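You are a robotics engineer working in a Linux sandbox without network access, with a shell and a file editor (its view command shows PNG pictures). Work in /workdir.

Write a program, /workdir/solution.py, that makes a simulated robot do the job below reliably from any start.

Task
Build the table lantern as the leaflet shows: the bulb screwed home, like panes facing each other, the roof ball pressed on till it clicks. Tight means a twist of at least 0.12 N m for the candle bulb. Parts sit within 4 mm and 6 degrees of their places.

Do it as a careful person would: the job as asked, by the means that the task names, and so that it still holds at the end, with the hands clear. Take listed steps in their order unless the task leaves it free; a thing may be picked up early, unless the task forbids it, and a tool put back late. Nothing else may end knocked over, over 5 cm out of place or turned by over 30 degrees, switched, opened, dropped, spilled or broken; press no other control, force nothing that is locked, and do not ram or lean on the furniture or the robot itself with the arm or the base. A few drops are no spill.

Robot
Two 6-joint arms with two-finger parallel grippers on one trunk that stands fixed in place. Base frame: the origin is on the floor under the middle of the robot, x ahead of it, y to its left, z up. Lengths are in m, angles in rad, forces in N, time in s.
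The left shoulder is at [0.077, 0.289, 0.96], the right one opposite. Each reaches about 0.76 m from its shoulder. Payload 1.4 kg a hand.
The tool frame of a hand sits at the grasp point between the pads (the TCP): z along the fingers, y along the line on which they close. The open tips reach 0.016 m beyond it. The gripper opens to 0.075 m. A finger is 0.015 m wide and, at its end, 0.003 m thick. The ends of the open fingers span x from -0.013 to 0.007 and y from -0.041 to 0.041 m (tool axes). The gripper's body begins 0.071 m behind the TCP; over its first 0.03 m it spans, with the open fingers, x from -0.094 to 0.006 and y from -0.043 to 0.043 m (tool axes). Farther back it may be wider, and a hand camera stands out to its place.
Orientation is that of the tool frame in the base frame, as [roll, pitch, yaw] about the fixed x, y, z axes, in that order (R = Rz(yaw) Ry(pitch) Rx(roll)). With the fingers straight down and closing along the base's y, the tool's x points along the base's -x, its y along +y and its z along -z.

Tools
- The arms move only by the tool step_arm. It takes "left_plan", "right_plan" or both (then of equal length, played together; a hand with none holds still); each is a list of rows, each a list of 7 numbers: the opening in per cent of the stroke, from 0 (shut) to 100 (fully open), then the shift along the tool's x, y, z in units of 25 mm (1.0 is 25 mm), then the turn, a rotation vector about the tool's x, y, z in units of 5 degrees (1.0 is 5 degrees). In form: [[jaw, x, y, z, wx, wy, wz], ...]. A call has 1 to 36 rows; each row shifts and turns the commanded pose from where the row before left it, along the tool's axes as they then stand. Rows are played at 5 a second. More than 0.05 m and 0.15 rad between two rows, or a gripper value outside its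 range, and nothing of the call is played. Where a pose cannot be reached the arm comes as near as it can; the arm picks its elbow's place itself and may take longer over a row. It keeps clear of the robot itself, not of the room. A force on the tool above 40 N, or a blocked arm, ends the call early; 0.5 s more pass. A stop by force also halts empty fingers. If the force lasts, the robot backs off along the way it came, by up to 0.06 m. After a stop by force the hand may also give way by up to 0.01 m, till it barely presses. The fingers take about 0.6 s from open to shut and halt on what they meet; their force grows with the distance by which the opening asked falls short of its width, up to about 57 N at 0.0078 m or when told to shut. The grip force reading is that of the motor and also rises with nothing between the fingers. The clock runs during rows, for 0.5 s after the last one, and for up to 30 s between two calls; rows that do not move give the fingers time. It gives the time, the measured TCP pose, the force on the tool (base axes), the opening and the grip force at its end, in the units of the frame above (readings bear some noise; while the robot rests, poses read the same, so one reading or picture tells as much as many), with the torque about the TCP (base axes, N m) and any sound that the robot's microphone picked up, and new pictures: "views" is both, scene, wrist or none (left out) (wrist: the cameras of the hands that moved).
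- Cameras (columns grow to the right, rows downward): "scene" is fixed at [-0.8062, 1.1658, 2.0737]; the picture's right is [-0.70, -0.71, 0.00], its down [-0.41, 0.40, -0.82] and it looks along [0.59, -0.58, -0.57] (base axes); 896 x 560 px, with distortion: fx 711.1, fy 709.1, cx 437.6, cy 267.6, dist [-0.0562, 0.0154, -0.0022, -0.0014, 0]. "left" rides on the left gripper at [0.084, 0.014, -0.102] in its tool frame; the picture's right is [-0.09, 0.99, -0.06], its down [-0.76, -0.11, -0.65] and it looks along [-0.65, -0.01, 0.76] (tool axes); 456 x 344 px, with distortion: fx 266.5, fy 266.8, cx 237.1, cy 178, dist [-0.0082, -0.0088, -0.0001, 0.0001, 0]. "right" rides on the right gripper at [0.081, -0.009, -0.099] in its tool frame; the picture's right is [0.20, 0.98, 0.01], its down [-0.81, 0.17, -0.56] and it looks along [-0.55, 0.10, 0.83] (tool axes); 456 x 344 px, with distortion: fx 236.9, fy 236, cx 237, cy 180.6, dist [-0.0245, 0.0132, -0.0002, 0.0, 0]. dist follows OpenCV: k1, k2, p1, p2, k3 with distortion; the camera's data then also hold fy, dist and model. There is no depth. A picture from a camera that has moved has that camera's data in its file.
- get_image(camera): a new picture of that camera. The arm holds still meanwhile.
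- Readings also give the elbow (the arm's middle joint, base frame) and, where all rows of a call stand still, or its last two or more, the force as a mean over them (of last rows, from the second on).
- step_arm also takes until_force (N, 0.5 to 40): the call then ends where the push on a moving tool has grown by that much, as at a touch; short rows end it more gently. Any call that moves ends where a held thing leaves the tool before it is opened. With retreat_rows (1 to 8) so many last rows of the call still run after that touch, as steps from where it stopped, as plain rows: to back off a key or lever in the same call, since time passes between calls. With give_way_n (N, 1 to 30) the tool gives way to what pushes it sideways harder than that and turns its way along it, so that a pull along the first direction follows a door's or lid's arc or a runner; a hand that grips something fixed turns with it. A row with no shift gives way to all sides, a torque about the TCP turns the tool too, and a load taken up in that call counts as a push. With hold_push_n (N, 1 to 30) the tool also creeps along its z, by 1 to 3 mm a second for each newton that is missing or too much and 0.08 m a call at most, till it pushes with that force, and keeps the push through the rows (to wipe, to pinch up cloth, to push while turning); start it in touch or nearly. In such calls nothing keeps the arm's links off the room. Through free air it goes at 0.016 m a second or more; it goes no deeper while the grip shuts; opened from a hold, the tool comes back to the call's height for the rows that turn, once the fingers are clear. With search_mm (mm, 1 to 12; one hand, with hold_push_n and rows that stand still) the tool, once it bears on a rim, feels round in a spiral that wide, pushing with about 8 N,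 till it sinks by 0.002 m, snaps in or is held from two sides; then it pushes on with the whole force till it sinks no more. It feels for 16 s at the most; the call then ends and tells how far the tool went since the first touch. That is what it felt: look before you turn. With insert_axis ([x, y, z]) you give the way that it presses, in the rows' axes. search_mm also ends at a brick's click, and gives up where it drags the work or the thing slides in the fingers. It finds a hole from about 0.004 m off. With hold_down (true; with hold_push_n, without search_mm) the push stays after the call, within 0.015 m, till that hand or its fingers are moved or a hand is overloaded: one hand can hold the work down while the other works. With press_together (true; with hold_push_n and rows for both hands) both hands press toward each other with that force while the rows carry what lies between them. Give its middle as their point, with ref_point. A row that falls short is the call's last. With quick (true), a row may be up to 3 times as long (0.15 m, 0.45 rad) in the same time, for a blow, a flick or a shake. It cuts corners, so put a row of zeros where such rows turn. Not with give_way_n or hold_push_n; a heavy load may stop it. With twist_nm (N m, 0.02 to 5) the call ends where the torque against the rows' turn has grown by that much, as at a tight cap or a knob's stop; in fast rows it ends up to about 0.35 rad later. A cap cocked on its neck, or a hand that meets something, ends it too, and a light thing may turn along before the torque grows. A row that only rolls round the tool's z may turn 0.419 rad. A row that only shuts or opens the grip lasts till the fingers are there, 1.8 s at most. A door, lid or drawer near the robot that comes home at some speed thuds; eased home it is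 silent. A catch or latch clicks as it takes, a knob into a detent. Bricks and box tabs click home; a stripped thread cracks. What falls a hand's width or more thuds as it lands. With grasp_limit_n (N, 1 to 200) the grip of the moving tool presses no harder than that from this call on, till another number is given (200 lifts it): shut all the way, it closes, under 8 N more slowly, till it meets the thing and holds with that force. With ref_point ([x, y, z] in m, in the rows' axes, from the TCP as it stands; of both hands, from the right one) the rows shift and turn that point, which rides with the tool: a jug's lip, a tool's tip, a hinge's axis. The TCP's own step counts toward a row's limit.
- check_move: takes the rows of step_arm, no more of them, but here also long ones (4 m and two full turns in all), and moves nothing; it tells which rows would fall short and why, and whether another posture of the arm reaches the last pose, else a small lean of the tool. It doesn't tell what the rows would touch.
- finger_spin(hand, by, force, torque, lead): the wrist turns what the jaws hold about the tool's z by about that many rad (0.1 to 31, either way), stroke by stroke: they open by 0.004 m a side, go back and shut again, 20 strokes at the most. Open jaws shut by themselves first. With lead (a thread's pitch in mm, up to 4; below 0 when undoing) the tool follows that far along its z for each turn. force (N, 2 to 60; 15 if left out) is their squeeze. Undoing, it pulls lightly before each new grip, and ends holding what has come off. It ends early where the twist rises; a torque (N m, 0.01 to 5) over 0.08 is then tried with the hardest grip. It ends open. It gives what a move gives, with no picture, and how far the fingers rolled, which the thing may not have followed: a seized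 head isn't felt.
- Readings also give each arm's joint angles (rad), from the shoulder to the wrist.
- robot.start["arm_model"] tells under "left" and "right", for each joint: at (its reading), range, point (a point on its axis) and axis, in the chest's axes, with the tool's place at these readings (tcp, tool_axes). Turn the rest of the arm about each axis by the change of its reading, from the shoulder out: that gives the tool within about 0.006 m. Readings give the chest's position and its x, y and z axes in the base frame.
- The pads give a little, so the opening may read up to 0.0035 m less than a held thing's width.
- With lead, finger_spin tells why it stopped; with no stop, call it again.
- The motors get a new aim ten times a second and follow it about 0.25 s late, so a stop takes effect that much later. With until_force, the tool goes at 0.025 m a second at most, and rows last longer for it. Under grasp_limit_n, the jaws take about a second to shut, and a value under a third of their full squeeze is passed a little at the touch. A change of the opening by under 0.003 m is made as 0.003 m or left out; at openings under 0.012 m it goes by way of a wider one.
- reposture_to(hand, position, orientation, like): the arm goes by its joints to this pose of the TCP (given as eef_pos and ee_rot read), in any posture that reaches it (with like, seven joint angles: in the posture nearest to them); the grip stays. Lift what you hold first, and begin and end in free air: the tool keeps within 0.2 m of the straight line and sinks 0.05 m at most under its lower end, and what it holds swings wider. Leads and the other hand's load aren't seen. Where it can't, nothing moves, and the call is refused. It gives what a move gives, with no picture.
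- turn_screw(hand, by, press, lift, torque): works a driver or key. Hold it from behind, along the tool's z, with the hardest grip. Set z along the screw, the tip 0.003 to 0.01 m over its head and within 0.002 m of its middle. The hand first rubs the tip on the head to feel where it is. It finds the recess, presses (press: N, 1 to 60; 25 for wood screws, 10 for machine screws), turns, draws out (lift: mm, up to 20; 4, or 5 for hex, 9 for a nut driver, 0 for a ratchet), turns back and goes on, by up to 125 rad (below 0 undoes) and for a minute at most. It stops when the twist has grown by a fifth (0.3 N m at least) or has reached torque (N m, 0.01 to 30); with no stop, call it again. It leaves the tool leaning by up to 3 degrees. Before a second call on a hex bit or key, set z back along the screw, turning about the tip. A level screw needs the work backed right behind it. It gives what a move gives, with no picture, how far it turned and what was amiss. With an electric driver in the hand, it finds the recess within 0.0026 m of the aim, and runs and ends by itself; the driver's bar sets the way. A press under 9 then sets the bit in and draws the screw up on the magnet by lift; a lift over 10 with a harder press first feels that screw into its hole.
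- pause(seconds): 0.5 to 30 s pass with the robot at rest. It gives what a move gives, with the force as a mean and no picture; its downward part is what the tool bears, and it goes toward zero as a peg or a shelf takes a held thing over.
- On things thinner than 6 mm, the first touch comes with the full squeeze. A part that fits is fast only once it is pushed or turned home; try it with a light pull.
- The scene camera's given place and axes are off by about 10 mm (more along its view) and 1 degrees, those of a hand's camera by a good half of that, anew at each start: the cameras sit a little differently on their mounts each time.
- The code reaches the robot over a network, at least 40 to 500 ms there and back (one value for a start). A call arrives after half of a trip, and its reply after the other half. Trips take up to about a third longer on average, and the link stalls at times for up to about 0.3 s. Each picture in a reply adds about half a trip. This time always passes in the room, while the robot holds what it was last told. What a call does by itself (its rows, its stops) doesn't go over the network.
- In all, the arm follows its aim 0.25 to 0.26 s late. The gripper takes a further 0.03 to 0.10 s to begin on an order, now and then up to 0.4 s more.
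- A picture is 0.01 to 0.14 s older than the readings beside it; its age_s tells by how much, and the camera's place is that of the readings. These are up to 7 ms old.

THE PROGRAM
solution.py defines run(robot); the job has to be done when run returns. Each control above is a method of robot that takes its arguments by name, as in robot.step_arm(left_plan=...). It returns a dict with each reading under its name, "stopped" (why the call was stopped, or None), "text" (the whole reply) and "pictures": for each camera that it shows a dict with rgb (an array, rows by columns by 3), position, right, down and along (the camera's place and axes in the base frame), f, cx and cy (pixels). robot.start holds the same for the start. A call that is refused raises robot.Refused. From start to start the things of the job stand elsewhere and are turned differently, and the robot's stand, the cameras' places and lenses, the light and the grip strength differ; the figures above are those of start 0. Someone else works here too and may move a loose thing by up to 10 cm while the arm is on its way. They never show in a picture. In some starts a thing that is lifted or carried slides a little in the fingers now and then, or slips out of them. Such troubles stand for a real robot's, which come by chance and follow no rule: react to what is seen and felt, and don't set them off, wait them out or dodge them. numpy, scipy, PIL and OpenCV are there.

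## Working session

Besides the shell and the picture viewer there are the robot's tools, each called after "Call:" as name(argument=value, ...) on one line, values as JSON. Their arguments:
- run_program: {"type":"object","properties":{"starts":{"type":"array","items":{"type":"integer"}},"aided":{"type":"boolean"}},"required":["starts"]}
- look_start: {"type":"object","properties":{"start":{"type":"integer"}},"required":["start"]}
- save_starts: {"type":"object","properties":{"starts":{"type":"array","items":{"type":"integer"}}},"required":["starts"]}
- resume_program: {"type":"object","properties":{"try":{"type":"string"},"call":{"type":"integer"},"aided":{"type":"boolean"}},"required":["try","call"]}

Start 0 reads:
t: 0.0
left_eef_pos: [0.3139, 0.1101, 0.965]
left_ee_rot: [-3.133, 0.0, 3.138]
left_ft_force: [-0.1, 0.6, -0.5]
left_wrist_torque: [-0.01, 0.03, 0.0]
left_gripper_width: 0.0749
left_grip_force: 0.0
left_joint angles: [0.564, 0.307, 0.0, 1.527, 1.302, 1.564, 0.56]
left_elbow: [0.1442, 0.2471, 1.2119]
right_eef_pos: [0.2632, -0.4631, 0.9624]
right_ee_rot: [-3.13, -0.002, 3.137]
right_ft_force: [-0.3, 0.1, 0.3]
right_wrist_torque: [0.0, 0.0, 0.0]
right_gripper_width: 0.0749
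right_grip_force: 0.1
right_joint angles: [-0.578, 0.091, 0.0, 1.801, 1.244, 1.583, -0.572]
right_elbow: [0.097, -0.324, 1.223]
chest position: [0.0001, 0.0002, 0.96]
chest axes: [[1.0, 0.0, 0.0], [0.0, 1.0, 0.0], [0.0, 0.0, 1.0]]
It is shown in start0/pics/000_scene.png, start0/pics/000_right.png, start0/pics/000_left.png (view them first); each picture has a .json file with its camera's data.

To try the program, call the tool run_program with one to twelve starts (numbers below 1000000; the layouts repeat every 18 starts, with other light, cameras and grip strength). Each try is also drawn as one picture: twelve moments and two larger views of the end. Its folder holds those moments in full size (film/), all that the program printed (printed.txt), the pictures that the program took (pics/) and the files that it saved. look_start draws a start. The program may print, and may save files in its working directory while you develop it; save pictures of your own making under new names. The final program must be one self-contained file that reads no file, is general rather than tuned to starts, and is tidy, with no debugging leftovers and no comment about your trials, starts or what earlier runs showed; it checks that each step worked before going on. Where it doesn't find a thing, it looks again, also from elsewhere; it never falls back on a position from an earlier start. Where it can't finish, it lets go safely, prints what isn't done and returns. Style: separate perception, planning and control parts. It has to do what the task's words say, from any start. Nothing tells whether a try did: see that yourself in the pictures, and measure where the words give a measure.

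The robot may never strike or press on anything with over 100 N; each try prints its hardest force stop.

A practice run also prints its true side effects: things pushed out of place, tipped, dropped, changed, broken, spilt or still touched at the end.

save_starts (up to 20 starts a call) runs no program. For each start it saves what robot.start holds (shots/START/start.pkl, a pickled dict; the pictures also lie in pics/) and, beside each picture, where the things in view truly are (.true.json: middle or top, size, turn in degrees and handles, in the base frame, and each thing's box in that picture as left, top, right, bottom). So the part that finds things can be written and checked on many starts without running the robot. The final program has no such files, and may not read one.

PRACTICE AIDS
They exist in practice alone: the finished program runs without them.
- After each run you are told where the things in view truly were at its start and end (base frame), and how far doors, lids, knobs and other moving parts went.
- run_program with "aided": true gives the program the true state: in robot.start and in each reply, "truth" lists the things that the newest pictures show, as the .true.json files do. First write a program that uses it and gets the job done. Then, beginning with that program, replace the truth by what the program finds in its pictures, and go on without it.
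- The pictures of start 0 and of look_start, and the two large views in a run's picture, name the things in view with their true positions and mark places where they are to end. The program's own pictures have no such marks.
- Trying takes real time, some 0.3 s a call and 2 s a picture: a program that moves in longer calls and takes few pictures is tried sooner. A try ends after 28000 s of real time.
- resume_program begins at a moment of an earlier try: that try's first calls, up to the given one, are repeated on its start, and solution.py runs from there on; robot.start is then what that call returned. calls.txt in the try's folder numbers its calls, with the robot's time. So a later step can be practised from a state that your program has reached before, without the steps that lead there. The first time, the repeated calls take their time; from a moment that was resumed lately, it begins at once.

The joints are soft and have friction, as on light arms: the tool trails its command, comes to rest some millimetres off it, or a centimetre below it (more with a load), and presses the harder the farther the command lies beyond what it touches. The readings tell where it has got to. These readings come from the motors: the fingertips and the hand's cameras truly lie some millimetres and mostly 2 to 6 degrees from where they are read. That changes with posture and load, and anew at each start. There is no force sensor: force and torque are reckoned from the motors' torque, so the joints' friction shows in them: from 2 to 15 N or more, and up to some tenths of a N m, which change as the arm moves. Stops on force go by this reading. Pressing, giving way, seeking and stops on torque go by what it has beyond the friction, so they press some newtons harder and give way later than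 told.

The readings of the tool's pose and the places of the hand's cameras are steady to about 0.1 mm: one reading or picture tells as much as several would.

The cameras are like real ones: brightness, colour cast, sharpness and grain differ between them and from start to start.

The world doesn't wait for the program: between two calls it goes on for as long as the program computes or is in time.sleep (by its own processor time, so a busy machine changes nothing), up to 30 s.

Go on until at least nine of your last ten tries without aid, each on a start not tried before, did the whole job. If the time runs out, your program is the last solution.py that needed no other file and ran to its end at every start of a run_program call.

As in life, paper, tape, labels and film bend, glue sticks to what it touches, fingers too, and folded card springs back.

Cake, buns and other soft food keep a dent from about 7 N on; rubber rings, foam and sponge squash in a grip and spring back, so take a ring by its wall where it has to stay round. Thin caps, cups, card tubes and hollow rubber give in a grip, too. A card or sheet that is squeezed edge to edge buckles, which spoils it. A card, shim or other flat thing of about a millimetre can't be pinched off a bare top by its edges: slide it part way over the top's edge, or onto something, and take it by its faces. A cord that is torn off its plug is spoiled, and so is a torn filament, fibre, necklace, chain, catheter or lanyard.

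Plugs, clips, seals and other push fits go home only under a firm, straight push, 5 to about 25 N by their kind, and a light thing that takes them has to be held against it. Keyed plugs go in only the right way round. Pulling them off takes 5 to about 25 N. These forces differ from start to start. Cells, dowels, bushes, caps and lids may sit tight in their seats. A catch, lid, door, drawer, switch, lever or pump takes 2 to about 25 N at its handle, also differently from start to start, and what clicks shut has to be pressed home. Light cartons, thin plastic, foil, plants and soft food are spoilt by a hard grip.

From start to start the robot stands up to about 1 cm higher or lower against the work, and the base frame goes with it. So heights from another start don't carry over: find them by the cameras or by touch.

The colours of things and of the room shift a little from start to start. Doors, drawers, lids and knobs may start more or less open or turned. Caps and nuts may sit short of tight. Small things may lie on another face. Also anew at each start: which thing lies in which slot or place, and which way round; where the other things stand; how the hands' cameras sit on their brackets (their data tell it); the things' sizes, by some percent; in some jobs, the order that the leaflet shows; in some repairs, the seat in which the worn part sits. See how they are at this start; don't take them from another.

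```bash
cd /workdir; ls -laR . | head -50; cat start0/pics/*.json; nproc; free -g
```

```text
.:
total 16
drwxr-xr-x  4 agent agent 4096 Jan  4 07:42 .
drwxr-xr-x 22 root  root  4096 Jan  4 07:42 ..
drwxr-xr-x  2 agent agent 4096 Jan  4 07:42 pics
drwxr-xr-x  3 agent agent 4096 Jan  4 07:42 start0

./pics:
total 8
drwxr-xr-x 2 agent agent 4096 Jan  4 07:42 .
drwxr-xr-x 4 agent agent 4096 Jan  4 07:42 ..

./start0:
total 12
drwxr-xr-x 3 agent agent 4096 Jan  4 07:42 .
drwxr-xr-x 4 agent agent 4096 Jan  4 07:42 ..
drwxr-xr-x 2 agent agent 4096 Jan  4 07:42 pics

./start0/pics:
total 1080
drwxr-xr-x 2 agent agent   4096 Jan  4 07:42 .
drwxr-xr-x 3 agent agent   4096 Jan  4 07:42 ..
-rw-r--r-- 1 agent agent    279 Jan  1  1970 000_left.json
-rw-r--r-- 1 agent agent 247363 Jan  1  1970 000_left.png
-rw-r--r-- 1 agent agent    276 Jan  1  1970 000_right.json
-rw-r--r-- 1 agent agent 250974 Jan  1  1970 000_right.png
-rw-r--r-- 1 agent agent    279 Jan  1  1970 000_scene.json
-rw-r--r-- 1 agent agent 579433 Jan  1  1970 000_scene.png
{"position": [0.2301, 0.1249, 1.0664], "right": [0.0956, 0.9939, 0.0536], "down": [0.7555, -0.1076, 0.6462], "along": [0.6481, -0.0213, -0.7612], "f": 266.5, "cx": 237.1, "cy": 178.0, "fy": 266.8, "dist": [-0.0082, -0.0088, -0.0001, 0.0001, 0], "model": "radial", "age_s": 0.027}{"position": [0.1814, -0.4711, 1.0627], "right": [-0.1952, 0.9805, -0.0206], "down": [0.8133, 0.1735, 0.5554], "along": [0.5481, 0.0916, -0.8313], "f": 236.9, "cx": 237.0, "cy": 180.6, "fy": 236.0, "dist": [-0.0245, 0.0132, -0.0002, 0.0, 0], "model": "radial", "age_s": 0.029}{"position": [-0.8062, 1.1658, 2.0737], "right": [-0.7008, -0.7134, 0.0], "down": [-0.405, 0.3979, -0.8232], "along": [0.5873, -0.5769, -0.5677], "f": 711.1, "cx": 437.6, "cy": 267.6, "fy": 709.1, "dist":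 [-0.0562, 0.0154, -0.0022, -0.0014, 0], "model": "radial", "age_s": 0.064}2
               total        used        free      shared  buff/cache   available
Mem:               3           0           3           0           0           3
Swap:              0           0           0
```

View /workdir/start0/pics/000_scene.png

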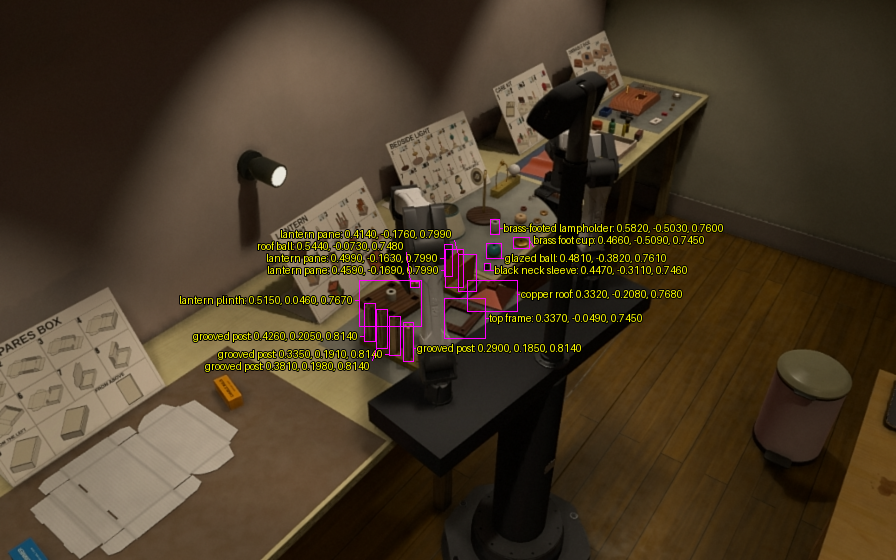

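View /workdir/start0/pics/000_right.png

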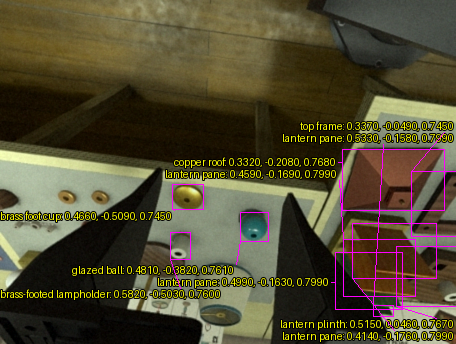

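View /workdir/start0/pics/000_left.png

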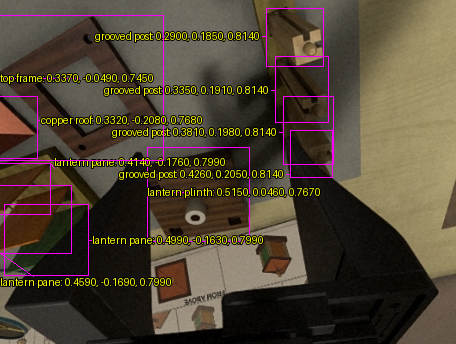

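Call:
save_starts(starts=[0,1,2,3,4,5,6,7,8,9,10,11,12,13,14,15,16,17])

```text
shots/0: start.pkl, pics/000_scene.true.json, pics/000_right.true.json, pics/000_left.true.json
shots/1: start.pkl, pics/000_scene.true.json, pics/000_right.true.json, pics/000_left.true.json
shots/2: start.pkl, pics/000_scene.true.json, pics/000_right.true.json, pics/000_left.true.json
shots/3: start.pkl, pics/000_scene.true.json, pics/000_right.true.json, pics/000_left.true.json
shots/4: start.pkl, pics/000_scene.true.json, pics/000_right.true.json, pics/000_left.true.json
shots/5: start.pkl, pics/000_scene.true.json, pics/000_right.true.json, pics/000_left.true.json
shots/6: start.pkl, pics/000_scene.true.json, pics/000_right.true.json, pics/000_left.true.json
shots/7: start.pkl, pics/000_scene.true.json, pics/000_right.true.json, pics/000_left.true.json
shots/8: start.pkl, pics/000_scene.true.json, pics/000_right.true.json, pics/000_left.true.json
shots/9: start.pkl, pics/000_scene.true.json, pics/000_right.true.json, pics/000_left.true.json
shots/10: start.pkl, pics/000_scene.true.json, pics/000_right.true.json, pics/000_left.true.json
shots/11: start.pkl, pics/000_scene.true.json, pics/000_right.true.json, pics/000_left.true.json
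shots/12: start.pkl, pics/000_scene.true.json, pics/000_right.true.json, pics/000_left.true.json
shots/13: start.pkl, pics/000_scene.true.json, pics/000_right.true.json, pics/000_left.true.json
shots/14: start.pkl, pics/000_scene.true.json, pics/000_right.true.json, pics/000_left.true.json
shots/15: start.pkl, pics/000_scene.true.json, pics/000_right.true.json, pics/000_left.true.json
shots/16: start.pkl, pics/000_scene.true.json, pics/000_right.true.json, pics/000_left.true.json
shots/17: start.pkl, pics/000_scene.true.json, pics/000_right.true.json, pics/000_left.true.json
```

```bash
cd /workdir; ls shots/0/pics; cat shots/0/pics/000_scene.true.json; echo; python -c "
import pickle
d=pickle.load(open('shots/0/start.pkl','rb'))
for k,v in d.items():
    if k=='pictures':
        for c,p in v.items(): print(c,{a:(b if a!='rgb' else b.shape) for a,b in p.items()})
    else: print(k,v)
"; python -c "import cv2,scipy,numpy,sys;print(cv2.__version__,scipy.__version__,numpy.__version__,sys.version)"; pip list 2>/dev/null
```

```text
000_left.json
000_left.png
000_left.true.json
000_right.json
000_right.png
000_right.true.json
000_scene.json
000_scene.png
000_scene.true.json
{"time_s": 0.0, "things": [{"name": "lantern plinth", "centre": [0.515, 0.046, 0.767], "size": [0.142, 0.142, 0.057], "yaw": -87.0, "tilt": 0, "foot_top_z": [0.738, 0.796], "box": [359, 280, 421, 326]}, {"name": "grooved post", "centre": [0.29, 0.185, 0.814], "size": [0.019, 0.019, 0.14], "yaw": -82.0, "tilt": 0, "foot_top_z": [0.744, 0.884], "box": [403, 322, 413, 361]}, {"name": "grooved post", "centre": [0.335, 0.191, 0.814], "size": [0.019, 0.019, 0.14], "yaw": 8.0, "tilt": 0, "foot_top_z": [0.744, 0.884], "box": [389, 316, 400, 355]}, {"name": "grooved post", "centre": [0.381, 0.198, 0.814], "size":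 [0.019, 0.019, 0.14], "yaw": -172.0, "tilt": 0, "foot_top_z": [0.744, 0.884], "box": [376, 309, 387, 348]}, {"name": "grooved post", "centre": [0.426, 0.205, 0.814], "size": [0.019, 0.019, 0.14], "yaw": -82.0, "tilt": 0, "foot_top_z": [0.744, 0.884], "box": [364, 303, 375, 341]}, {"name": "lantern pane", "centre": [0.414, -0.176, 0.799], "size": [0.088, 0.003, 0.111], "yaw": -82.0, "tilt": 3, "foot_top_z": [0.743, 0.854], "box": [458, 254, 476, 291]}, {"name": "lantern pane", "centre": [0.459, -0.169, 0.799], "size": [0.088, 0.003, 0.111], "yaw": -82.0, "tilt": 3, "foot_top_z": [0.743, 0.854], "box": [445, 249, 463, 287]}, {"name": "lantern pane", "centre": [0.499, -0.163, 0.799], "size": [0.088, 0.003, 0.111], "yaw": -82.0, "tilt": 3, "foot_top_z": [0.743, 0.854], "box": [444, 244, 452, 276]}, {"name": "lantern pane", "centre": [0.533, -0.158, 0.799], "size": [0.088, 0.003, 0.111], "yaw": -82.0, "tilt": 3, "foot_top_z": [0.743, 0.854]}, {"name": "top frame", "centre": [0.337, -0.049, 0.745], "size": [0.13, 0.13, 0.012], "yaw": -75.0, "tilt": 0, "foot_top_z": [0.738, 0.751], "box": [444, 298, 485, 338]}, {"name": "copper roof", "centre": [0.332, -0.208, 0.768], "size": [0.117, 0.117, 0.059], "yaw": -73.0, "tilt": 0, "foot_top_z": [0.738, 0.798], "box": [467, 280, 517, 311]}, {"name": "roof ball", "centre": [0.544, -0.073, 0.748], "size": [0.02, 0.02, 0.027], "yaw": -45.0, "tilt": 86, "foot_top_z": [0.736, 0.76], "box": [410, 281, 419, 287]}, {"name": "brass foot cup", "centre": [0.466, -0.509, 0.745], "size": [0.053, 0.051, 0.013], "yaw": -66.0, "tilt": 0, "foot_top_z": [0.738, 0.751], "box": [513, 237, 529, 248]}, {"name": "glazed ball", "centre": [0.481, -0.382, 0.761], "size": [0.05, 0.048, 0.045], "yaw": -35.0, "tilt": 0, "foot_top_z": [0.738, 0.783], "box": [486, 243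, 501, 258]}, {"name": "black neck sleeve", "centre": [0.447, -0.311, 0.746], "size": [0.02, 0.019, 0.014], "yaw": -115.0, "tilt": 0, "foot_top_z": [0.738, 0.753], "box": [484, 263, 490, 270]}, {"name": "brass-footed lampholder", "centre": [0.582, -0.503, 0.76], "size": [0.032, 0.032, 0.043], "yaw": 94.0, "tilt": 0, "foot_top_z": [0.738, 0.781], "box": [490, 219, 499, 234]}]}
stopped None
text t: 0.0
left_eef_pos: [0.3139, 0.1101, 0.965]
left_ee_rot: [-3.133, 0.0, 3.138]
left_ft_force: [-0.1, 0.6, -0.5]
left_wrist_torque: [-0.01, 0.03, 0.0]
left_gripper_width: 0.0749
left_grip_force: 0.0
left_joint angles: [0.564, 0.307, 0.0, 1.527, 1.302, 1.564, 0.56]
left_elbow: [0.1442, 0.2471, 1.2119]
right_eef_pos: [0.2632, -0.4631, 0.9624]
right_ee_rot: [-3.13, -0.002, 3.137]
right_ft_force: [-0.3, 0.1, 0.3]
right_wrist_torque: [0.0, 0.0, 0.0]
right_gripper_width: 0.0749
right_grip_force: 0.1
right_joint angles: [-0.578, 0.091, 0.0, 1.801, 1.244, 1.583, -0.572]
right_elbow: [0.097, -0.324, 1.223]
chest position: [0.0001, 0.0002, 0.96]
chest axes: [[1.0, 0.0, 0.0], [0.0, 1.0, 0.0], [0.0, 0.0, 1.0]]
t 0.0
left_eef_pos [0.3139, 0.1101, 0.965]
left_ee_rot [-3.133, 0.0, 3.138]
left_ft_force [-0.1, 0.6, -0.5]
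left_wrist_torque [-0.01, 0.03, 0.0]
left_gripper_width 0.0749
left_grip_force 0.0
left_joint angles [0.564, 0.307, 0.0, 1.527, 1.302, 1.564, 0.56]
left_elbow [0.1442, 0.2471, 1.2119]
right_eef_pos [0.2632, -0.4631, 0.9624]
right_ee_rot [-3.13, -0.002, 3.137]
right_ft_force [-0.3, 0.1, 0.3]
right_wrist_torque [0.0, 0.0, 0.0]
right_gripper_width 0.0749
right_grip_force 0.1
right_joint angles [-0.578, 0.091, 0.0, 1.801, 1.244, 1.583, -0.572]
right_elbow [0.097, -0.324, 1.223]
chest position [0.0001, 0.0002, 0.96]
chest axes [[1.0, 0.0, 0.0], [0.0, 1.0, 0.0], [0.0, 0.0, 1.0]]
scene {'position': array([-0.8062,  1.1658,  2.0737]), 'right': array([-0.7008, -0.7134,  0.    ]), 'down': array([-0.405 ,  0.3979, -0.8232]), 'along': array([ 0.5873, -0.5769, -0.5677]), 'f': 711.1, 'cx': 437.6, 'cy': 267.6, 'fy': 709.1, 'dist': array([-0.0562,  0.0154, -0.0022, -0.0014,  0.    ]), 'model': 'radial', 'age_s': 0.064, 'rgb': (560, 896, 3)}
right {'position': array([ 0.1814, -0.4711,  1.0627]), 'right': array([-0.1952,  0.9805, -0.0206]), 'down': array([0.8133, 0.1735, 0.5554]), 'along': array([ 0.5481,  0.0916, -0.8313]), 'f': 236.9, 'cx': 237.0, 'cy': 180.6, 'fy': 236.0, 'dist': array([-0.0245,  0.0132, -0.0002,  0.    ,  0.    ]), 'model': 'radial', 'age_s': 0.029, 'rgb': (344, 456, 3)}
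left {'position': array([0.2301, 0.1249, 1.0664]), 'right': array([0.0956, 0.9939, 0.0536]), 'down': array([ 0.7555, -0.1076,  0.6462]), 'along': array([ 0.6481, -0.0213, -0.7612]), 'f': 266.5, 'cx': 237.1, 'cy': 178.0, 'fy': 266.8, 'dist': array([-0.0082, -0.0088, -0.0001,  0.0001,  0.    ]), 'model': 'radial', 'age_s': 0.027, 'rgb': (344, 456, 3)}
arm_model {'left': {'at': [0.56426, 0.3077, 0.0, 1.52734, 1.30132, 1.56329, 0.56025], 'range': [[-2.58309, 3.01942], [-1.53589, 2.05949], [0.0, 0.0], [0.03491, 3.05433], [-1.53589, 1.53589], [0.03491, 3.10669], [-2.05949, 2.05949]], 'point': [[0.06, 0.3, -0.0409], [0.0769, 0.2893, 0.0], [0.0769, 0.2893, 0.0], [0.1445, 0.2465, 0.2516], [0.3576, 0.1117, 0.2455], [0.3913, 0.0904, 0.1717], [0.3579, 0.1112, 0.1362]], 'axis': [[0.0, 0.0, -1.0], [0.5348, 0.845, 0.0], [0.0, 0.0, 0.0], [0.5348, 0.845, 0.0], [0.5348, 0.845, 0.0], [0.845, -0.5347, 0.0052], [-0.0003, 0.0092, 1.0]], 'slides': [False, False, False, False, False, False, False], 'tcp': [0.3139, 0.1101, 0.0052], 'tool_axes': [[-1.0, 0.0041, -0.0004], [0.0041, 1.0, -0.0092], [0.0003, -0.0092, -1.0]]}, 'right': {'at': [-0.57753, 0.09058, 0.0, 1.80153, 1.24477, 1.58266, -0.57194], 'range': [[-2.58309, 3.01942], [-1.53589, 2.05949], [0.0, 0.0], [0.03491, 3.05433], [-1.53589, 1.53589], [0.03491, 3.10669], [-2.05949, 2.05949]], 'point': [[0.06, -0.3, -0.0409], [0.0768, -0.3109, 0.0], [0.0768, -0.3109, 0.0], [0.0968, -0.3239, 0.2629], [0.3074, -0.4612, 0.2425], [0.3408, -0.4829, 0.1686], [0.3076, -0.4618, 0.1332]], 'axis': [[0.0, 0.0, 1.0], [0.5459, 0.8379, 0.0], [0.0, 0.0, 0.0], [0.5459, 0.8379, 0.0], [0.5459, 0.8379, 0.0], [-0.8379, 0.5459, -0.0046], [-0.0026, -0.0124, -0.9999]], 'slides': [False, False, False, False, False, False, False], 'tcp': [0.2633, -0.4632, 0.0023], 'tool_axes':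 [[-1.0, 0.0056, 0.0026], [0.0056, 0.9999, -0.0124], [-0.0026, -0.0124, -0.9999]]}}
4.12.0 1.16.1 2.3.5 3.13.15 (main, Aug  5 2026, 12:25:43) [GCC 15.3.0]
```

View /workdir/shots/0/pics/000_scene.png

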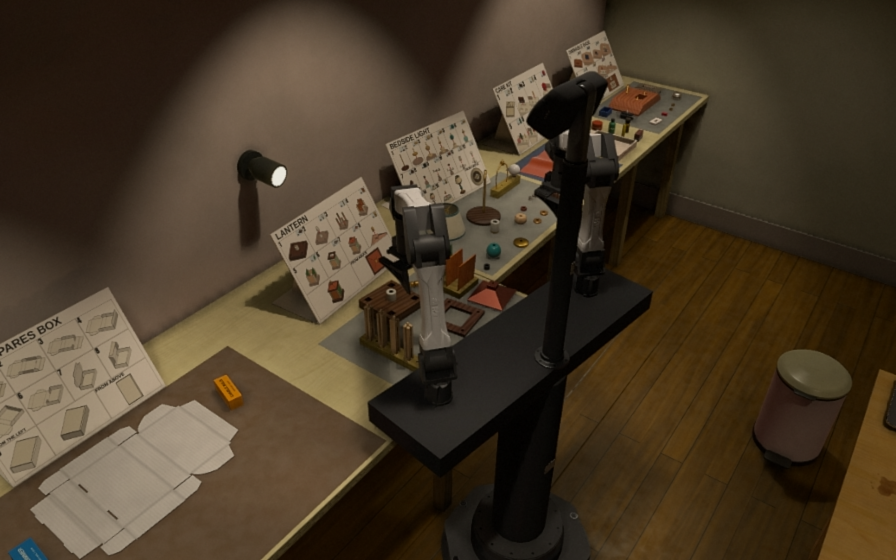

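```bash
cd /workdir; mkdir -p dev; cat > dev/summ.py <<'E'
import json,pickle,sys
for s in range(18):
    th={}
    for c in ['scene','left','right']:
        for t in json.load(open(f'shots/{s}/pics/000_{c}.true.json'))['things']:
            th[(t['name'],tuple(t['centre']))]=t
    d=pickle.load(open(f'shots/{s}/start.pkl','rb'))
    print('==',s,d['left_eef_pos'],d['left_ee_rot'],d['right_eef_pos'],d['right_ee_rot'],d['pictures']['scene']['position'],d['pictures']['scene']['f'],d['pictures']['left']['f'],d['pictures']['right']['f'])
    for k,t in th.items():
        print('   ',t['name'],t['centre'],t['size'],t['yaw'],t['tilt'],t['foot_top_z'], {a:b for a,b in t.items() if a not in ('name','centre','size','yaw','tilt','foot_top_z','box')})
E
python dev/summ.py | head -150
python -c "
from PIL import Image
ims=[Image.open(f'shots/{s}/pics/000_scene.png') for s in range(18)]
for k in range(2):
    M=Image.new('RGB',(600*3,375*3))
    for i in range(9): M.paste(ims[k*9+i].resize((600,375)),(i%3*600,i//3*375))
    M.save(f'dev/m{k}.png')
"
```

```text
== 0 [0.3139, 0.1101, 0.965] [-3.133, 0.0, 3.138] [0.2632, -0.4631, 0.9624] [-3.13, -0.002, 3.137] [-0.8062  1.1658  2.0737] 711.1 266.5 236.9
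    lantern plinth [0.515, 0.046, 0.767] [0.142, 0.142, 0.057] -87.0 0 [0.738, 0.796] {}
    grooved post [0.29, 0.185, 0.814] [0.019, 0.019, 0.14] -82.0 0 [0.744, 0.884] {}
    grooved post [0.335, 0.191, 0.814] [0.019, 0.019, 0.14] 8.0 0 [0.744, 0.884] {}
    grooved post [0.381, 0.198, 0.814] [0.019, 0.019, 0.14] -172.0 0 [0.744, 0.884] {}
    grooved post [0.426, 0.205, 0.814] [0.019, 0.019, 0.14] -82.0 0 [0.744, 0.884] {}
    lantern pane [0.414, -0.176, 0.799] [0.088, 0.003, 0.111] -82.0 3 [0.743, 0.854] {}
    lantern pane [0.459, -0.169, 0.799] [0.088, 0.003, 0.111] -82.0 3 [0.743, 0.854] {}
    lantern pane [0.499, -0.163, 0.799] [0.088, 0.003, 0.111] -82.0 3 [0.743, 0.854] {}
    lantern pane [0.533, -0.158, 0.799] [0.088, 0.003, 0.111] -82.0 3 [0.743, 0.854] {}
    top frame [0.337, -0.049, 0.745] [0.13, 0.13, 0.012] -75.0 0 [0.738, 0.751] {}
    copper roof [0.332, -0.208, 0.768] [0.117, 0.117, 0.059] -73.0 0 [0.738, 0.798] {}
    roof ball [0.544, -0.073, 0.748] [0.02, 0.02, 0.027] -45.0 86 [0.736, 0.76] {}
    brass foot cup [0.466, -0.509, 0.745] [0.053, 0.051, 0.013] -66.0 0 [0.738, 0.751] {}
    glazed ball [0.481, -0.382, 0.761] [0.05, 0.048, 0.045] -35.0 0 [0.738, 0.783] {}
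    black neck sleeve [0.447, -0.311, 0.746] [0.02, 0.019, 0.014] -115.0 0 [0.738, 0.753] {}
    brass-footed lampholder [0.582, -0.503, 0.76] [0.032, 0.032, 0.043] 94.0 0 [0.738, 0.781] {}
== 1 [0.3103, 0.1193, 0.9688] [-3.133, 0.0, 3.138] [0.3387, -0.2009, 0.968] [3.135, -0.002, -3.14] [0.1809 1.2131 1.8354] 697.1 232.0 243.4
    lantern plinth [0.52, -0.116, 0.767] [0.151, 0.151, 0.061] -148.0 0 [0.736, 0.797] {}
    grooved post [0.343, 0.103, 0.817] [0.02, 0.02, 0.149] -97.0 0 [0.742, 0.891] {}
    grooved post [0.391, 0.097, 0.817] [0.02, 0.02, 0.149] -7.0 0 [0.742, 0.891] {}
    grooved post [0.44, 0.091, 0.817] [0.02, 0.02, 0.149] 173.0 0 [0.742, 0.891] {}
    grooved post [0.488, 0.084, 0.817] [0.02, 0.02, 0.149] -97.0 0 [0.742, 0.891] {}
    lantern pane [0.369, -0.279, 0.801] [0.094, 0.003, 0.119] -97.0 3 [0.741, 0.86] {}
    lantern pane [0.412, -0.284, 0.801] [0.094, 0.003, 0.119] -97.0 3 [0.741, 0.86] {}
    lantern pane [0.454, -0.289, 0.801] [0.094, 0.003, 0.119] -97.0 3 [0.741, 0.86] {}
    lantern pane [0.497, -0.295, 0.801] [0.094, 0.003, 0.119] -97.0 3 [0.741, 0.86] {}
    top frame [0.297, -0.044, 0.743] [0.139, 0.139, 0.013] -98.0 0 [0.736, 0.749] {}
    copper roof [0.279, -0.253, 0.768] [0.124, 0.124, 0.063] -103.0 0 [0.736, 0.799] {}
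    candle bulb [0.279, 0.111, 0.789] [0.036, 0.036, 0.09] 83.0 0 [0.744, 0.834] {}
    roof ball [0.428, 0.198, 0.746] [0.021, 0.021, 0.029] 178.0 85 [0.732, 0.76] {}
    black neck sleeve [0.396, -0.49, 0.743] [0.021, 0.02, 0.014] -100.0 0 [0.736, 0.75] {}
    leaflet [0.764, -0.154, 0.869] [0.42, 0.193, 0.265] -100.0 0 [0.736, 1.002] {}
== 2 [0.2729, 0.4481, 0.963] [3.136, -0.009, -3.138] [0.3039, -0.1354, 0.9648] [3.133, 0.002, -3.14] [0.1235 0.5269 1.5764] 494.4 240.9 247.2
    lantern plinth [0.577, -0.071, 0.763] [0.148, 0.148, 0.06] -132.0 0 [0.733, 0.793] {}
    grooved post [0.429, 0.093, 0.812] [0.02, 0.02, 0.146] -97.0 0 [0.739, 0.884] {}
    grooved post [0.477, 0.087, 0.812] [0.02, 0.02, 0.146] -7.0 0 [0.739, 0.884] {}
    grooved post [0.524, 0.081, 0.812] [0.02, 0.02, 0.146] 173.0 0 [0.739, 0.884] {}
    grooved post [0.572, 0.075, 0.812] [0.02, 0.02, 0.146] -97.0 0 [0.739, 0.884] {}
    lantern pane [0.575, -0.303, 0.796] [0.092, 0.003, 0.116] -97.0 3 [0.738, 0.854] {}
    lantern pane [0.498, -0.294, 0.796] [0.092, 0.003, 0.116] -97.0 3 [0.738, 0.854] {}
    lantern pane [0.539, -0.299, 0.796] [0.092, 0.003, 0.116] -97.0 3 [0.738, 0.854] {}
    lantern pane [0.45, -0.288, 0.796] [0.092, 0.003, 0.116] -97.0 3 [0.738, 0.854] {}
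    top frame [0.363, -0.071, 0.739] [0.136, 0.136, 0.013] -93.0 0 [0.733, 0.746] {}
    copper roof [0.359, -0.271, 0.764] [0.122, 0.122, 0.062] -101.0 0 [0.733, 0.795] {}
    candle bulb [0.367, 0.101, 0.785] [0.035, 0.035, 0.088] 83.0 0 [0.741, 0.829] {}
    roof ball [0.487, 0.206, 0.743] [0.02, 0.02, 0.028] -121.0 85 [0.729, 0.757] {}
    black neck sleeve [0.542, -0.439, 0.74] [0.019, 0.018, 0.015] -139.0 0 [0.733, 0.748] {}
== 3 [0.2626, 0.4641, 0.9696] [3.131, -0.002, -3.138] [0.2643, -0.4644, 0.9682] [-3.127, -0.002, 3.138] [ 0.2419 -0.1081  1.8382] 467.2 277.6 240.6
    lantern plinth [0.54, -0.011, 0.77] [0.159, 0.159, 0.064] 98.0 0 [0.738, 0.803] {}
    grooved post [0.355, 0.121, 0.823] [0.021, 0.021, 0.157] -90.0 0 [0.745, 0.901] {}
    grooved post [0.406, 0.121, 0.823] [0.021, 0.021, 0.157] 0.0 0 [0.745, 0.901] {}
    grooved post [0.458, 0.121, 0.823] [0.021, 0.021, 0.157] 180.0 0 [0.745, 0.901] {}
    grooved post [0.509, 0.12, 0.823] [0.021, 0.021, 0.157] -90.0 0 [0.745, 0.901] {}
    lantern pane [0.418, -0.254, 0.806] [0.099, 0.003, 0.125] -90.0 3 [0.743, 0.869] {}
    lantern pane [0.515, -0.255, 0.806] [0.099, 0.003, 0.125] -90.0 3 [0.743, 0.869] {}
    lantern pane [0.47, -0.254, 0.806] [0.099, 0.003, 0.125] -90.0 3 [0.743, 0.869] {}
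    lantern pane [0.554, -0.255, 0.806] [0.099, 0.003, 0.125] -90.0 3 [0.743, 0.869] {}
    top frame [0.328, -0.032, 0.745] [0.146, 0.146, 0.014] -93.0 0 [0.738, 0.752] {}
    copper roof [0.315, -0.223, 0.771] [0.131, 0.131, 0.067] -87.0 0 [0.738, 0.805] {}
    candle bulb [0.287, 0.122, 0.794] [0.038, 0.038, 0.095] 90.0 0 [0.747, 0.841] {}
    roof ball [0.396, 0.2, 0.749] [0.022, 0.022, 0.03] 112.0 85 [0.733, 0.764] {}
    glazed ball [0.445, -0.468, 0.761] [0.052, 0.049, 0.046] -97.0 0 [0.738, 0.784] {}
    black neck sleeve [0.43, -0.385, 0.745] [0.02, 0.019, 0.013] -50.0 0 [0.738, 0.751] {}
    brass foot cup [0.489, -0.601, 0.744] [0.052, 0.05, 0.011] -53.0 0 [0.738, 0.749] {}
== 4 [0.2738, 0.4477, 1.0145] [3.129, 0.0, -3.138] [0.2512, -0.4779, 0.9936] [-3.129, -0.002, 3.138] [0.1484 0.4968 1.6715] 540.3 265.8 255.8
    lantern plinth [0.528, 0.042, 0.769] [0.153, 0.153, 0.062] -56.0 0 [0.737, 0.8] {}
    grooved post [0.329, 0.145, 0.819] [0.021, 0.021, 0.151] -85.0 0 [0.744, 0.895] {}
    grooved post [0.378, 0.15, 0.819] [0.021, 0.021, 0.151] 5.0 0 [0.744, 0.895] {}
    grooved post [0.428, 0.155, 0.819] [0.021, 0.021, 0.151] -175.0 0 [0.744, 0.895] {}
    grooved post [0.477, 0.159, 0.819] [0.021, 0.021, 0.151] -85.0 0 [0.744, 0.895] {}
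    lantern pane [0.481, -0.217, 0.803] [0.096, 0.003, 0.12] 95.0 3 [0.743, 0.863] {}
    lantern pane [0.524, -0.213, 0.803] [0.096, 0.003, 0.12] -85.0 3 [0.743, 0.863] {}
    lantern pane [0.431, -0.222, 0.803] [0.096, 0.003, 0.12] 95.0 3 [0.743, 0.863] {}
    lantern pane [0.561, -0.209, 0.803] [0.096, 0.003, 0.12] -85.0 3 [0.743, 0.863] {}
    top frame [0.306, 0.013, 0.744] [0.141, 0.141, 0.013] -87.0 0 [0.737, 0.751] {}
    copper roof [0.325, -0.171, 0.77] [0.126, 0.126, 0.064] -93.0 0 [0.737, 0.802] {}
    candle bulb [0.264, 0.139, 0.791] [0.036, 0.036, 0.091] 95.0 0 [0.746, 0.837] {}
    roof ball [0.614, -0.252, 0.748] [0.021, 0.021, 0.029] -112.0 85 [0.733, 0.762] {}
    glazed ball [0.463, -0.466, 0.761] [0.054, 0.052, 0.048] -120.0 0 [0.738, 0.785] {}
    black neck sleeve [0.452, -0.339, 0.745] [0.019, 0.018, 0.014] -106.0 0 [0.738, 0.752] {}
    brass foot cup [0.482, -0.578, 0.743] [0.059, 0.057, 0.011] -78.0 0 [0.737, 0.749] {}
== 5 [0.2976, 0.4042, 0.9681] [3.129, -0.007, -3.14] [0.316, -0.234, 0.9713] [3.134, -0.005, -3.141] [-0.1655 -1.1449  1.8979] 747.4 234.4 231.3
    lantern plinth [0.459, -0.104, 0.774] [0.138, 0.138, 0.056] -99.0 0 [0.746, 0.802] {}
    grooved post [0.349, 0.066, 0.819] [0.019, 0.019, 0.136] -101.0 0 [0.751, 0.887] {}
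    grooved post [0.393, 0.058, 0.819] [0.019, 0.019, 0.136] -11.0 0 [0.751, 0.887] {}
    grooved post [0.437, 0.049, 0.819] [0.019, 0.019, 0.136] 169.0 0 [0.751, 0.887] {}
    grooved post [0.481, 0.04, 0.819] [0.019, 0.019, 0.136] -101.0 0 [0.751, 0.887] {}
    lantern pane [0.344, -0.315, 0.805] [0.086, 0.003, 0.108] -101.0 3 [0.751, 0.859] {}
    lantern pane [0.459, -0.338, 0.805] [0.086, 0.003, 0.108] 79.0 3 [0.751, 0.859] {}
    lantern pane [0.388, -0.324, 0.805] [0.086, 0.003, 0.108] -101.0 3 [0.751, 0.859] {}
    lantern pane [0.426, -0.331, 0.805] [0.086, 0.003, 0.108] 79.0 3 [0.751, 0.859] {}
    top frame [0.272, -0.063, 0.752] [0.127, 0.127, 0.012] -103.0 0 [0.746, 0.758] {}
    copper roof [0.236, -0.284, 0.775] [0.114, 0.114, 0.058] -111.0 0 [0.746, 0.804] {}
    candle bulb [0.292, 0.078, 0.794] [0.033, 0.033, 0.082] 79.0 0 [0.753, 0.835] {}
    roof ball [0.564, -0.161, 0.755] [0.019, 0.019, 0.026] 45.0 85 [0.742, 0.768] {}
    black neck sleeve [0.317, -0.496, 0.753] [0.02, 0.019, 0.014] -130.0 0 [0.746, 0.76] {}
    glazed ball [0.378, -0.53, 0.767] [0.054, 0.052, 0.043] -149.0 0 [0.746, 0.789] {}
    bulb packet [0.642, 0.354, 0.764] [0.098, 0.036, 0.036] -63.0 0 [0.746, 0.782] {}
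== 6 [0.2927, 0.1581, 1.024] [-3.135, -0.002, 3.14] [0.2771, -0.4426, 0.9574] [-3.133, -0.009, 3.141] [-0.0063 -0.9607  2.2471] 711.1 272.8 237.6
    lantern plinth [0.549, 0.097, 0.763] [0.152, 0.152, 0.062] -77.0 0 [0.732, 0.794] {}
    grooved post [0.33, 0.203, 0.813] [0.021, 0.021, 0.15] -81.0 0 [0.738, 0.888] {}
    grooved post [0.379, 0.21, 0.813] [0.021, 0.021, 0.15] 9.0 0 [0.738, 0.888] {}
    grooved post [0.428, 0.217, 0.813] [0.021, 0.021, 0.15] -171.0 0 [0.738, 0.888] {}
    grooved post [0.477, 0.225, 0.813] [0.021, 0.021, 0.15] -81.0 0 [0.738, 0.888] {}
    lantern pane [0.58, -0.139, 0.797] [0.095, 0.003, 0.12] -81.0 3 [0.737, 0.857] {}
    lantern pane [0.544, -0.144, 0.797] [0.095, 0.003, 0.12] -81.0 3 [0.737, 0.857] {}
    lantern pane [0.501, -0.151, 0.797] [0.095, 0.003, 0.12] -81.0 3 [0.737, 0.857] {}
    lantern pane [0.452, -0.158, 0.797] [0.095, 0.003, 0.12] -81.0 3 [0.737, 0.857] {}
    top frame [0.348, 0.087, 0.738] [0.14, 0.14, 0.013] -73.0 0 [0.732, 0.745] {}
    copper roof [0.319, -0.153, 0.764] [0.126, 0.126, 0.064] 94.0 0 [0.732, 0.796] {}
    candle bulb [0.266, 0.193, 0.785] [0.036, 0.036, 0.091] 99.0 0 [0.74, 0.831] {}
    roof ball [0.617, -0.038, 0.742] [0.021, 0.021, 0.029] 37.0 85 [0.727, 0.756] {}
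    glazed ball [0.488, -0.416, 0.755] [0.051, 0.049, 0.047] -126.0 0 [0.732, 0.779] {}
    brass foot cup [0.534, -0.514, 0.738] [0.06, 0.057, 0.013] -83.0 0 [0.732, 0.745] {}
    black neck sleeve [0.526, -0.282, 0.739] [0.02, 0.019, 0.014] -27.0 0 [0.732, 0.745] {}
== 7 [0.2993, 0.1489, 0.9744] [3.14, 0.006, 3.138] [0.2558, -0.4714, 1.014] [-3.131, -0.003, 3.14] [ 0.4011 -0.8073  1.4163] 740.0 250.0 254.8
    lantern plinth [0.501, 0.028, 0.777] [0.147, 0.147, 0.059] -73.0 0 [0.748, 0.807] {}
    grooved post [0.344, 0.148, 0.826] [0.02, 0.02, 0.145] -87.0 0 [0.754, 0.898] {}
    grooved post [0.392, 0.15, 0.826] [0.02, 0.02, 0.145] 3.0 0 [0.754, 0.898] {}
    grooved post [0.439, 0.153, 0.826] [0.02, 0.02, 0.145] -177.0 0 [0.754, 0.898] {}
    grooved post [0.486, 0.155, 0.826] [0.02, 0.02, 0.145] -87.0 0 [0.754, 0.898] {}
    lantern pane [0.43, -0.223, 0.81] [0.091, 0.003, 0.115] -87.0 3 [0.752, 0.868] {}
    lantern pane [0.555, -0.217, 0.81] [0.091, 0.003, 0.115] 93.0 3 [0.752, 0.868] {}
    lantern pane [0.478, -0.221, 0.81] [0.091, 0.003, 0.115] -87.0 3 [0.752, 0.868] {}
    lantern pane [0.519, -0.219, 0.81] [0.091, 0.003, 0.115] 93.0 3 [0.752, 0.868] {}
    top frame [0.313, 0.017, 0.754] [0.135, 0.135, 0.013] -87.0 0 [0.748, 0.76] {}
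    copper roof [0.324, -0.209, 0.778] [0.121, 0.121, 0.061] 176.0 0 [0.748, 0.809] {}
    candle bulb [0.282, 0.145, 0.799] [0.035, 0.035, 0.087] 93.0 0 [0.756, 0.843] {}
    roof ball [0.557, -0.136, 0.757] [0.02, 0.02, 0.028] -12.0 86 [0.743, 0.772] {}
    glazed ball [0.447, -0.493, 0.769] [0.056, 0.053, 0.042] -88.0 0 [0.748, 0.79] {}
    brass foot cup [0.459, -0.575, 0.753] [0.054, 0.051, 0.011] -70.0 0 [0.748, 0.759] {}
    black neck sleeve [0.489, -0.331, 0.755] [0.021, 0.02, 0.014] -122.0 0 [0.748, 0.762] {}
== 8 [0.2732, 0.0073, 0.9681] [-3.138, 0.007, 3.138] [0.3143, -0.3597, 0.9663] [3.136, 0.006, -3.133] [ 0.0088 -0.9524  1.813 ] 711.1 232.9 267.2
    lantern plinth [0.507, -0.243, 0.77] [0.15, 0.15, 0.061] -54.0 0 [0.74, 0.8] {}
    grooved post [0.32, -0.135, 0.82] [0.02, 0.02, 0.148] -76.0 0 [0.746, 0.894] {}
    grooved post [0.367, -0.123, 0.82] [0.02, 0.02, 0.148] 14.0 0 [0.746, 0.894] {}
    grooved post [0.415, -0.112, 0.82] [0.02, 0.02, 0.148] -166.0 0 [0.746, 0.894] {}
    grooved post [0.462, -0.1, 0.82] [0.02, 0.02, 0.148] -76.0 0 [0.746, 0.894] {}
    lantern pane [0.474, -0.483, 0.804] [0.094, 0.003, 0.118] -76.0 3 [0.745, 0.863] {}
    lantern pane [0.562, -0.462, 0.804] [0.094, 0.003, 0.118] -76.0 3 [0.745, 0.863] {}
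    lantern pane [0.521, -0.472, 0.804] [0.094, 0.003, 0.118] -76.0 3 [0.745, 0.863] {}
    lantern pane [0.598, -0.453, 0.804] [0.094, 0.003, 0.118] -76.0 3 [0.745, 0.863] {}
    top frame [0.326, -0.275, 0.746] [0.138, 0.138, 0.013] -73.0 0 [0.74, 0.753] {}
    copper roof [0.347, -0.457, 0.771] [0.124, 0.124, 0.063] 15.0 0 [0.74, 0.802] {}
    candle bulb [0.258, -0.15, 0.792] [0.036, 0.036, 0.089] 104.0 0 [0.748, 0.837] {}
    roof ball [0.628, -0.172, 0.749] [0.021, 0.021, 0.028] 40.0 86 [0.735, 0.764] {}
    bulb packet [0.492, 0.266, 0.758] [0.099, 0.037, 0.037] 28.0 0 [0.74, 0.776] {}
    black neck sleeve [0.573, -0.594, 0.747] [0.021, 0.02, 0.014] -109.0 0 [0.74, 0.754] {}
== 9 [0.2634, 0.4641, 0.9605] [3.129, 0.0, -3.138] [0.3495, -0.1819, 0.9629] [3.136, -0.002, 3.141] [0.6239 0.8209 1.4624] 725.4 265.9 245.4Traceback (most recent call last):
  File "/workdir/dev/summ.py", line 10, in <module>
    print('   ',t['name'],t['centre'],t['size'],t['yaw'],t['tilt'],t['foot_top_z'], {a:b for a,b in t.items() if a not in ('name','centre','size','yaw','tilt','foot_top_z','box')})
                                      ~^^^^^^^^
KeyError: 'size'
```

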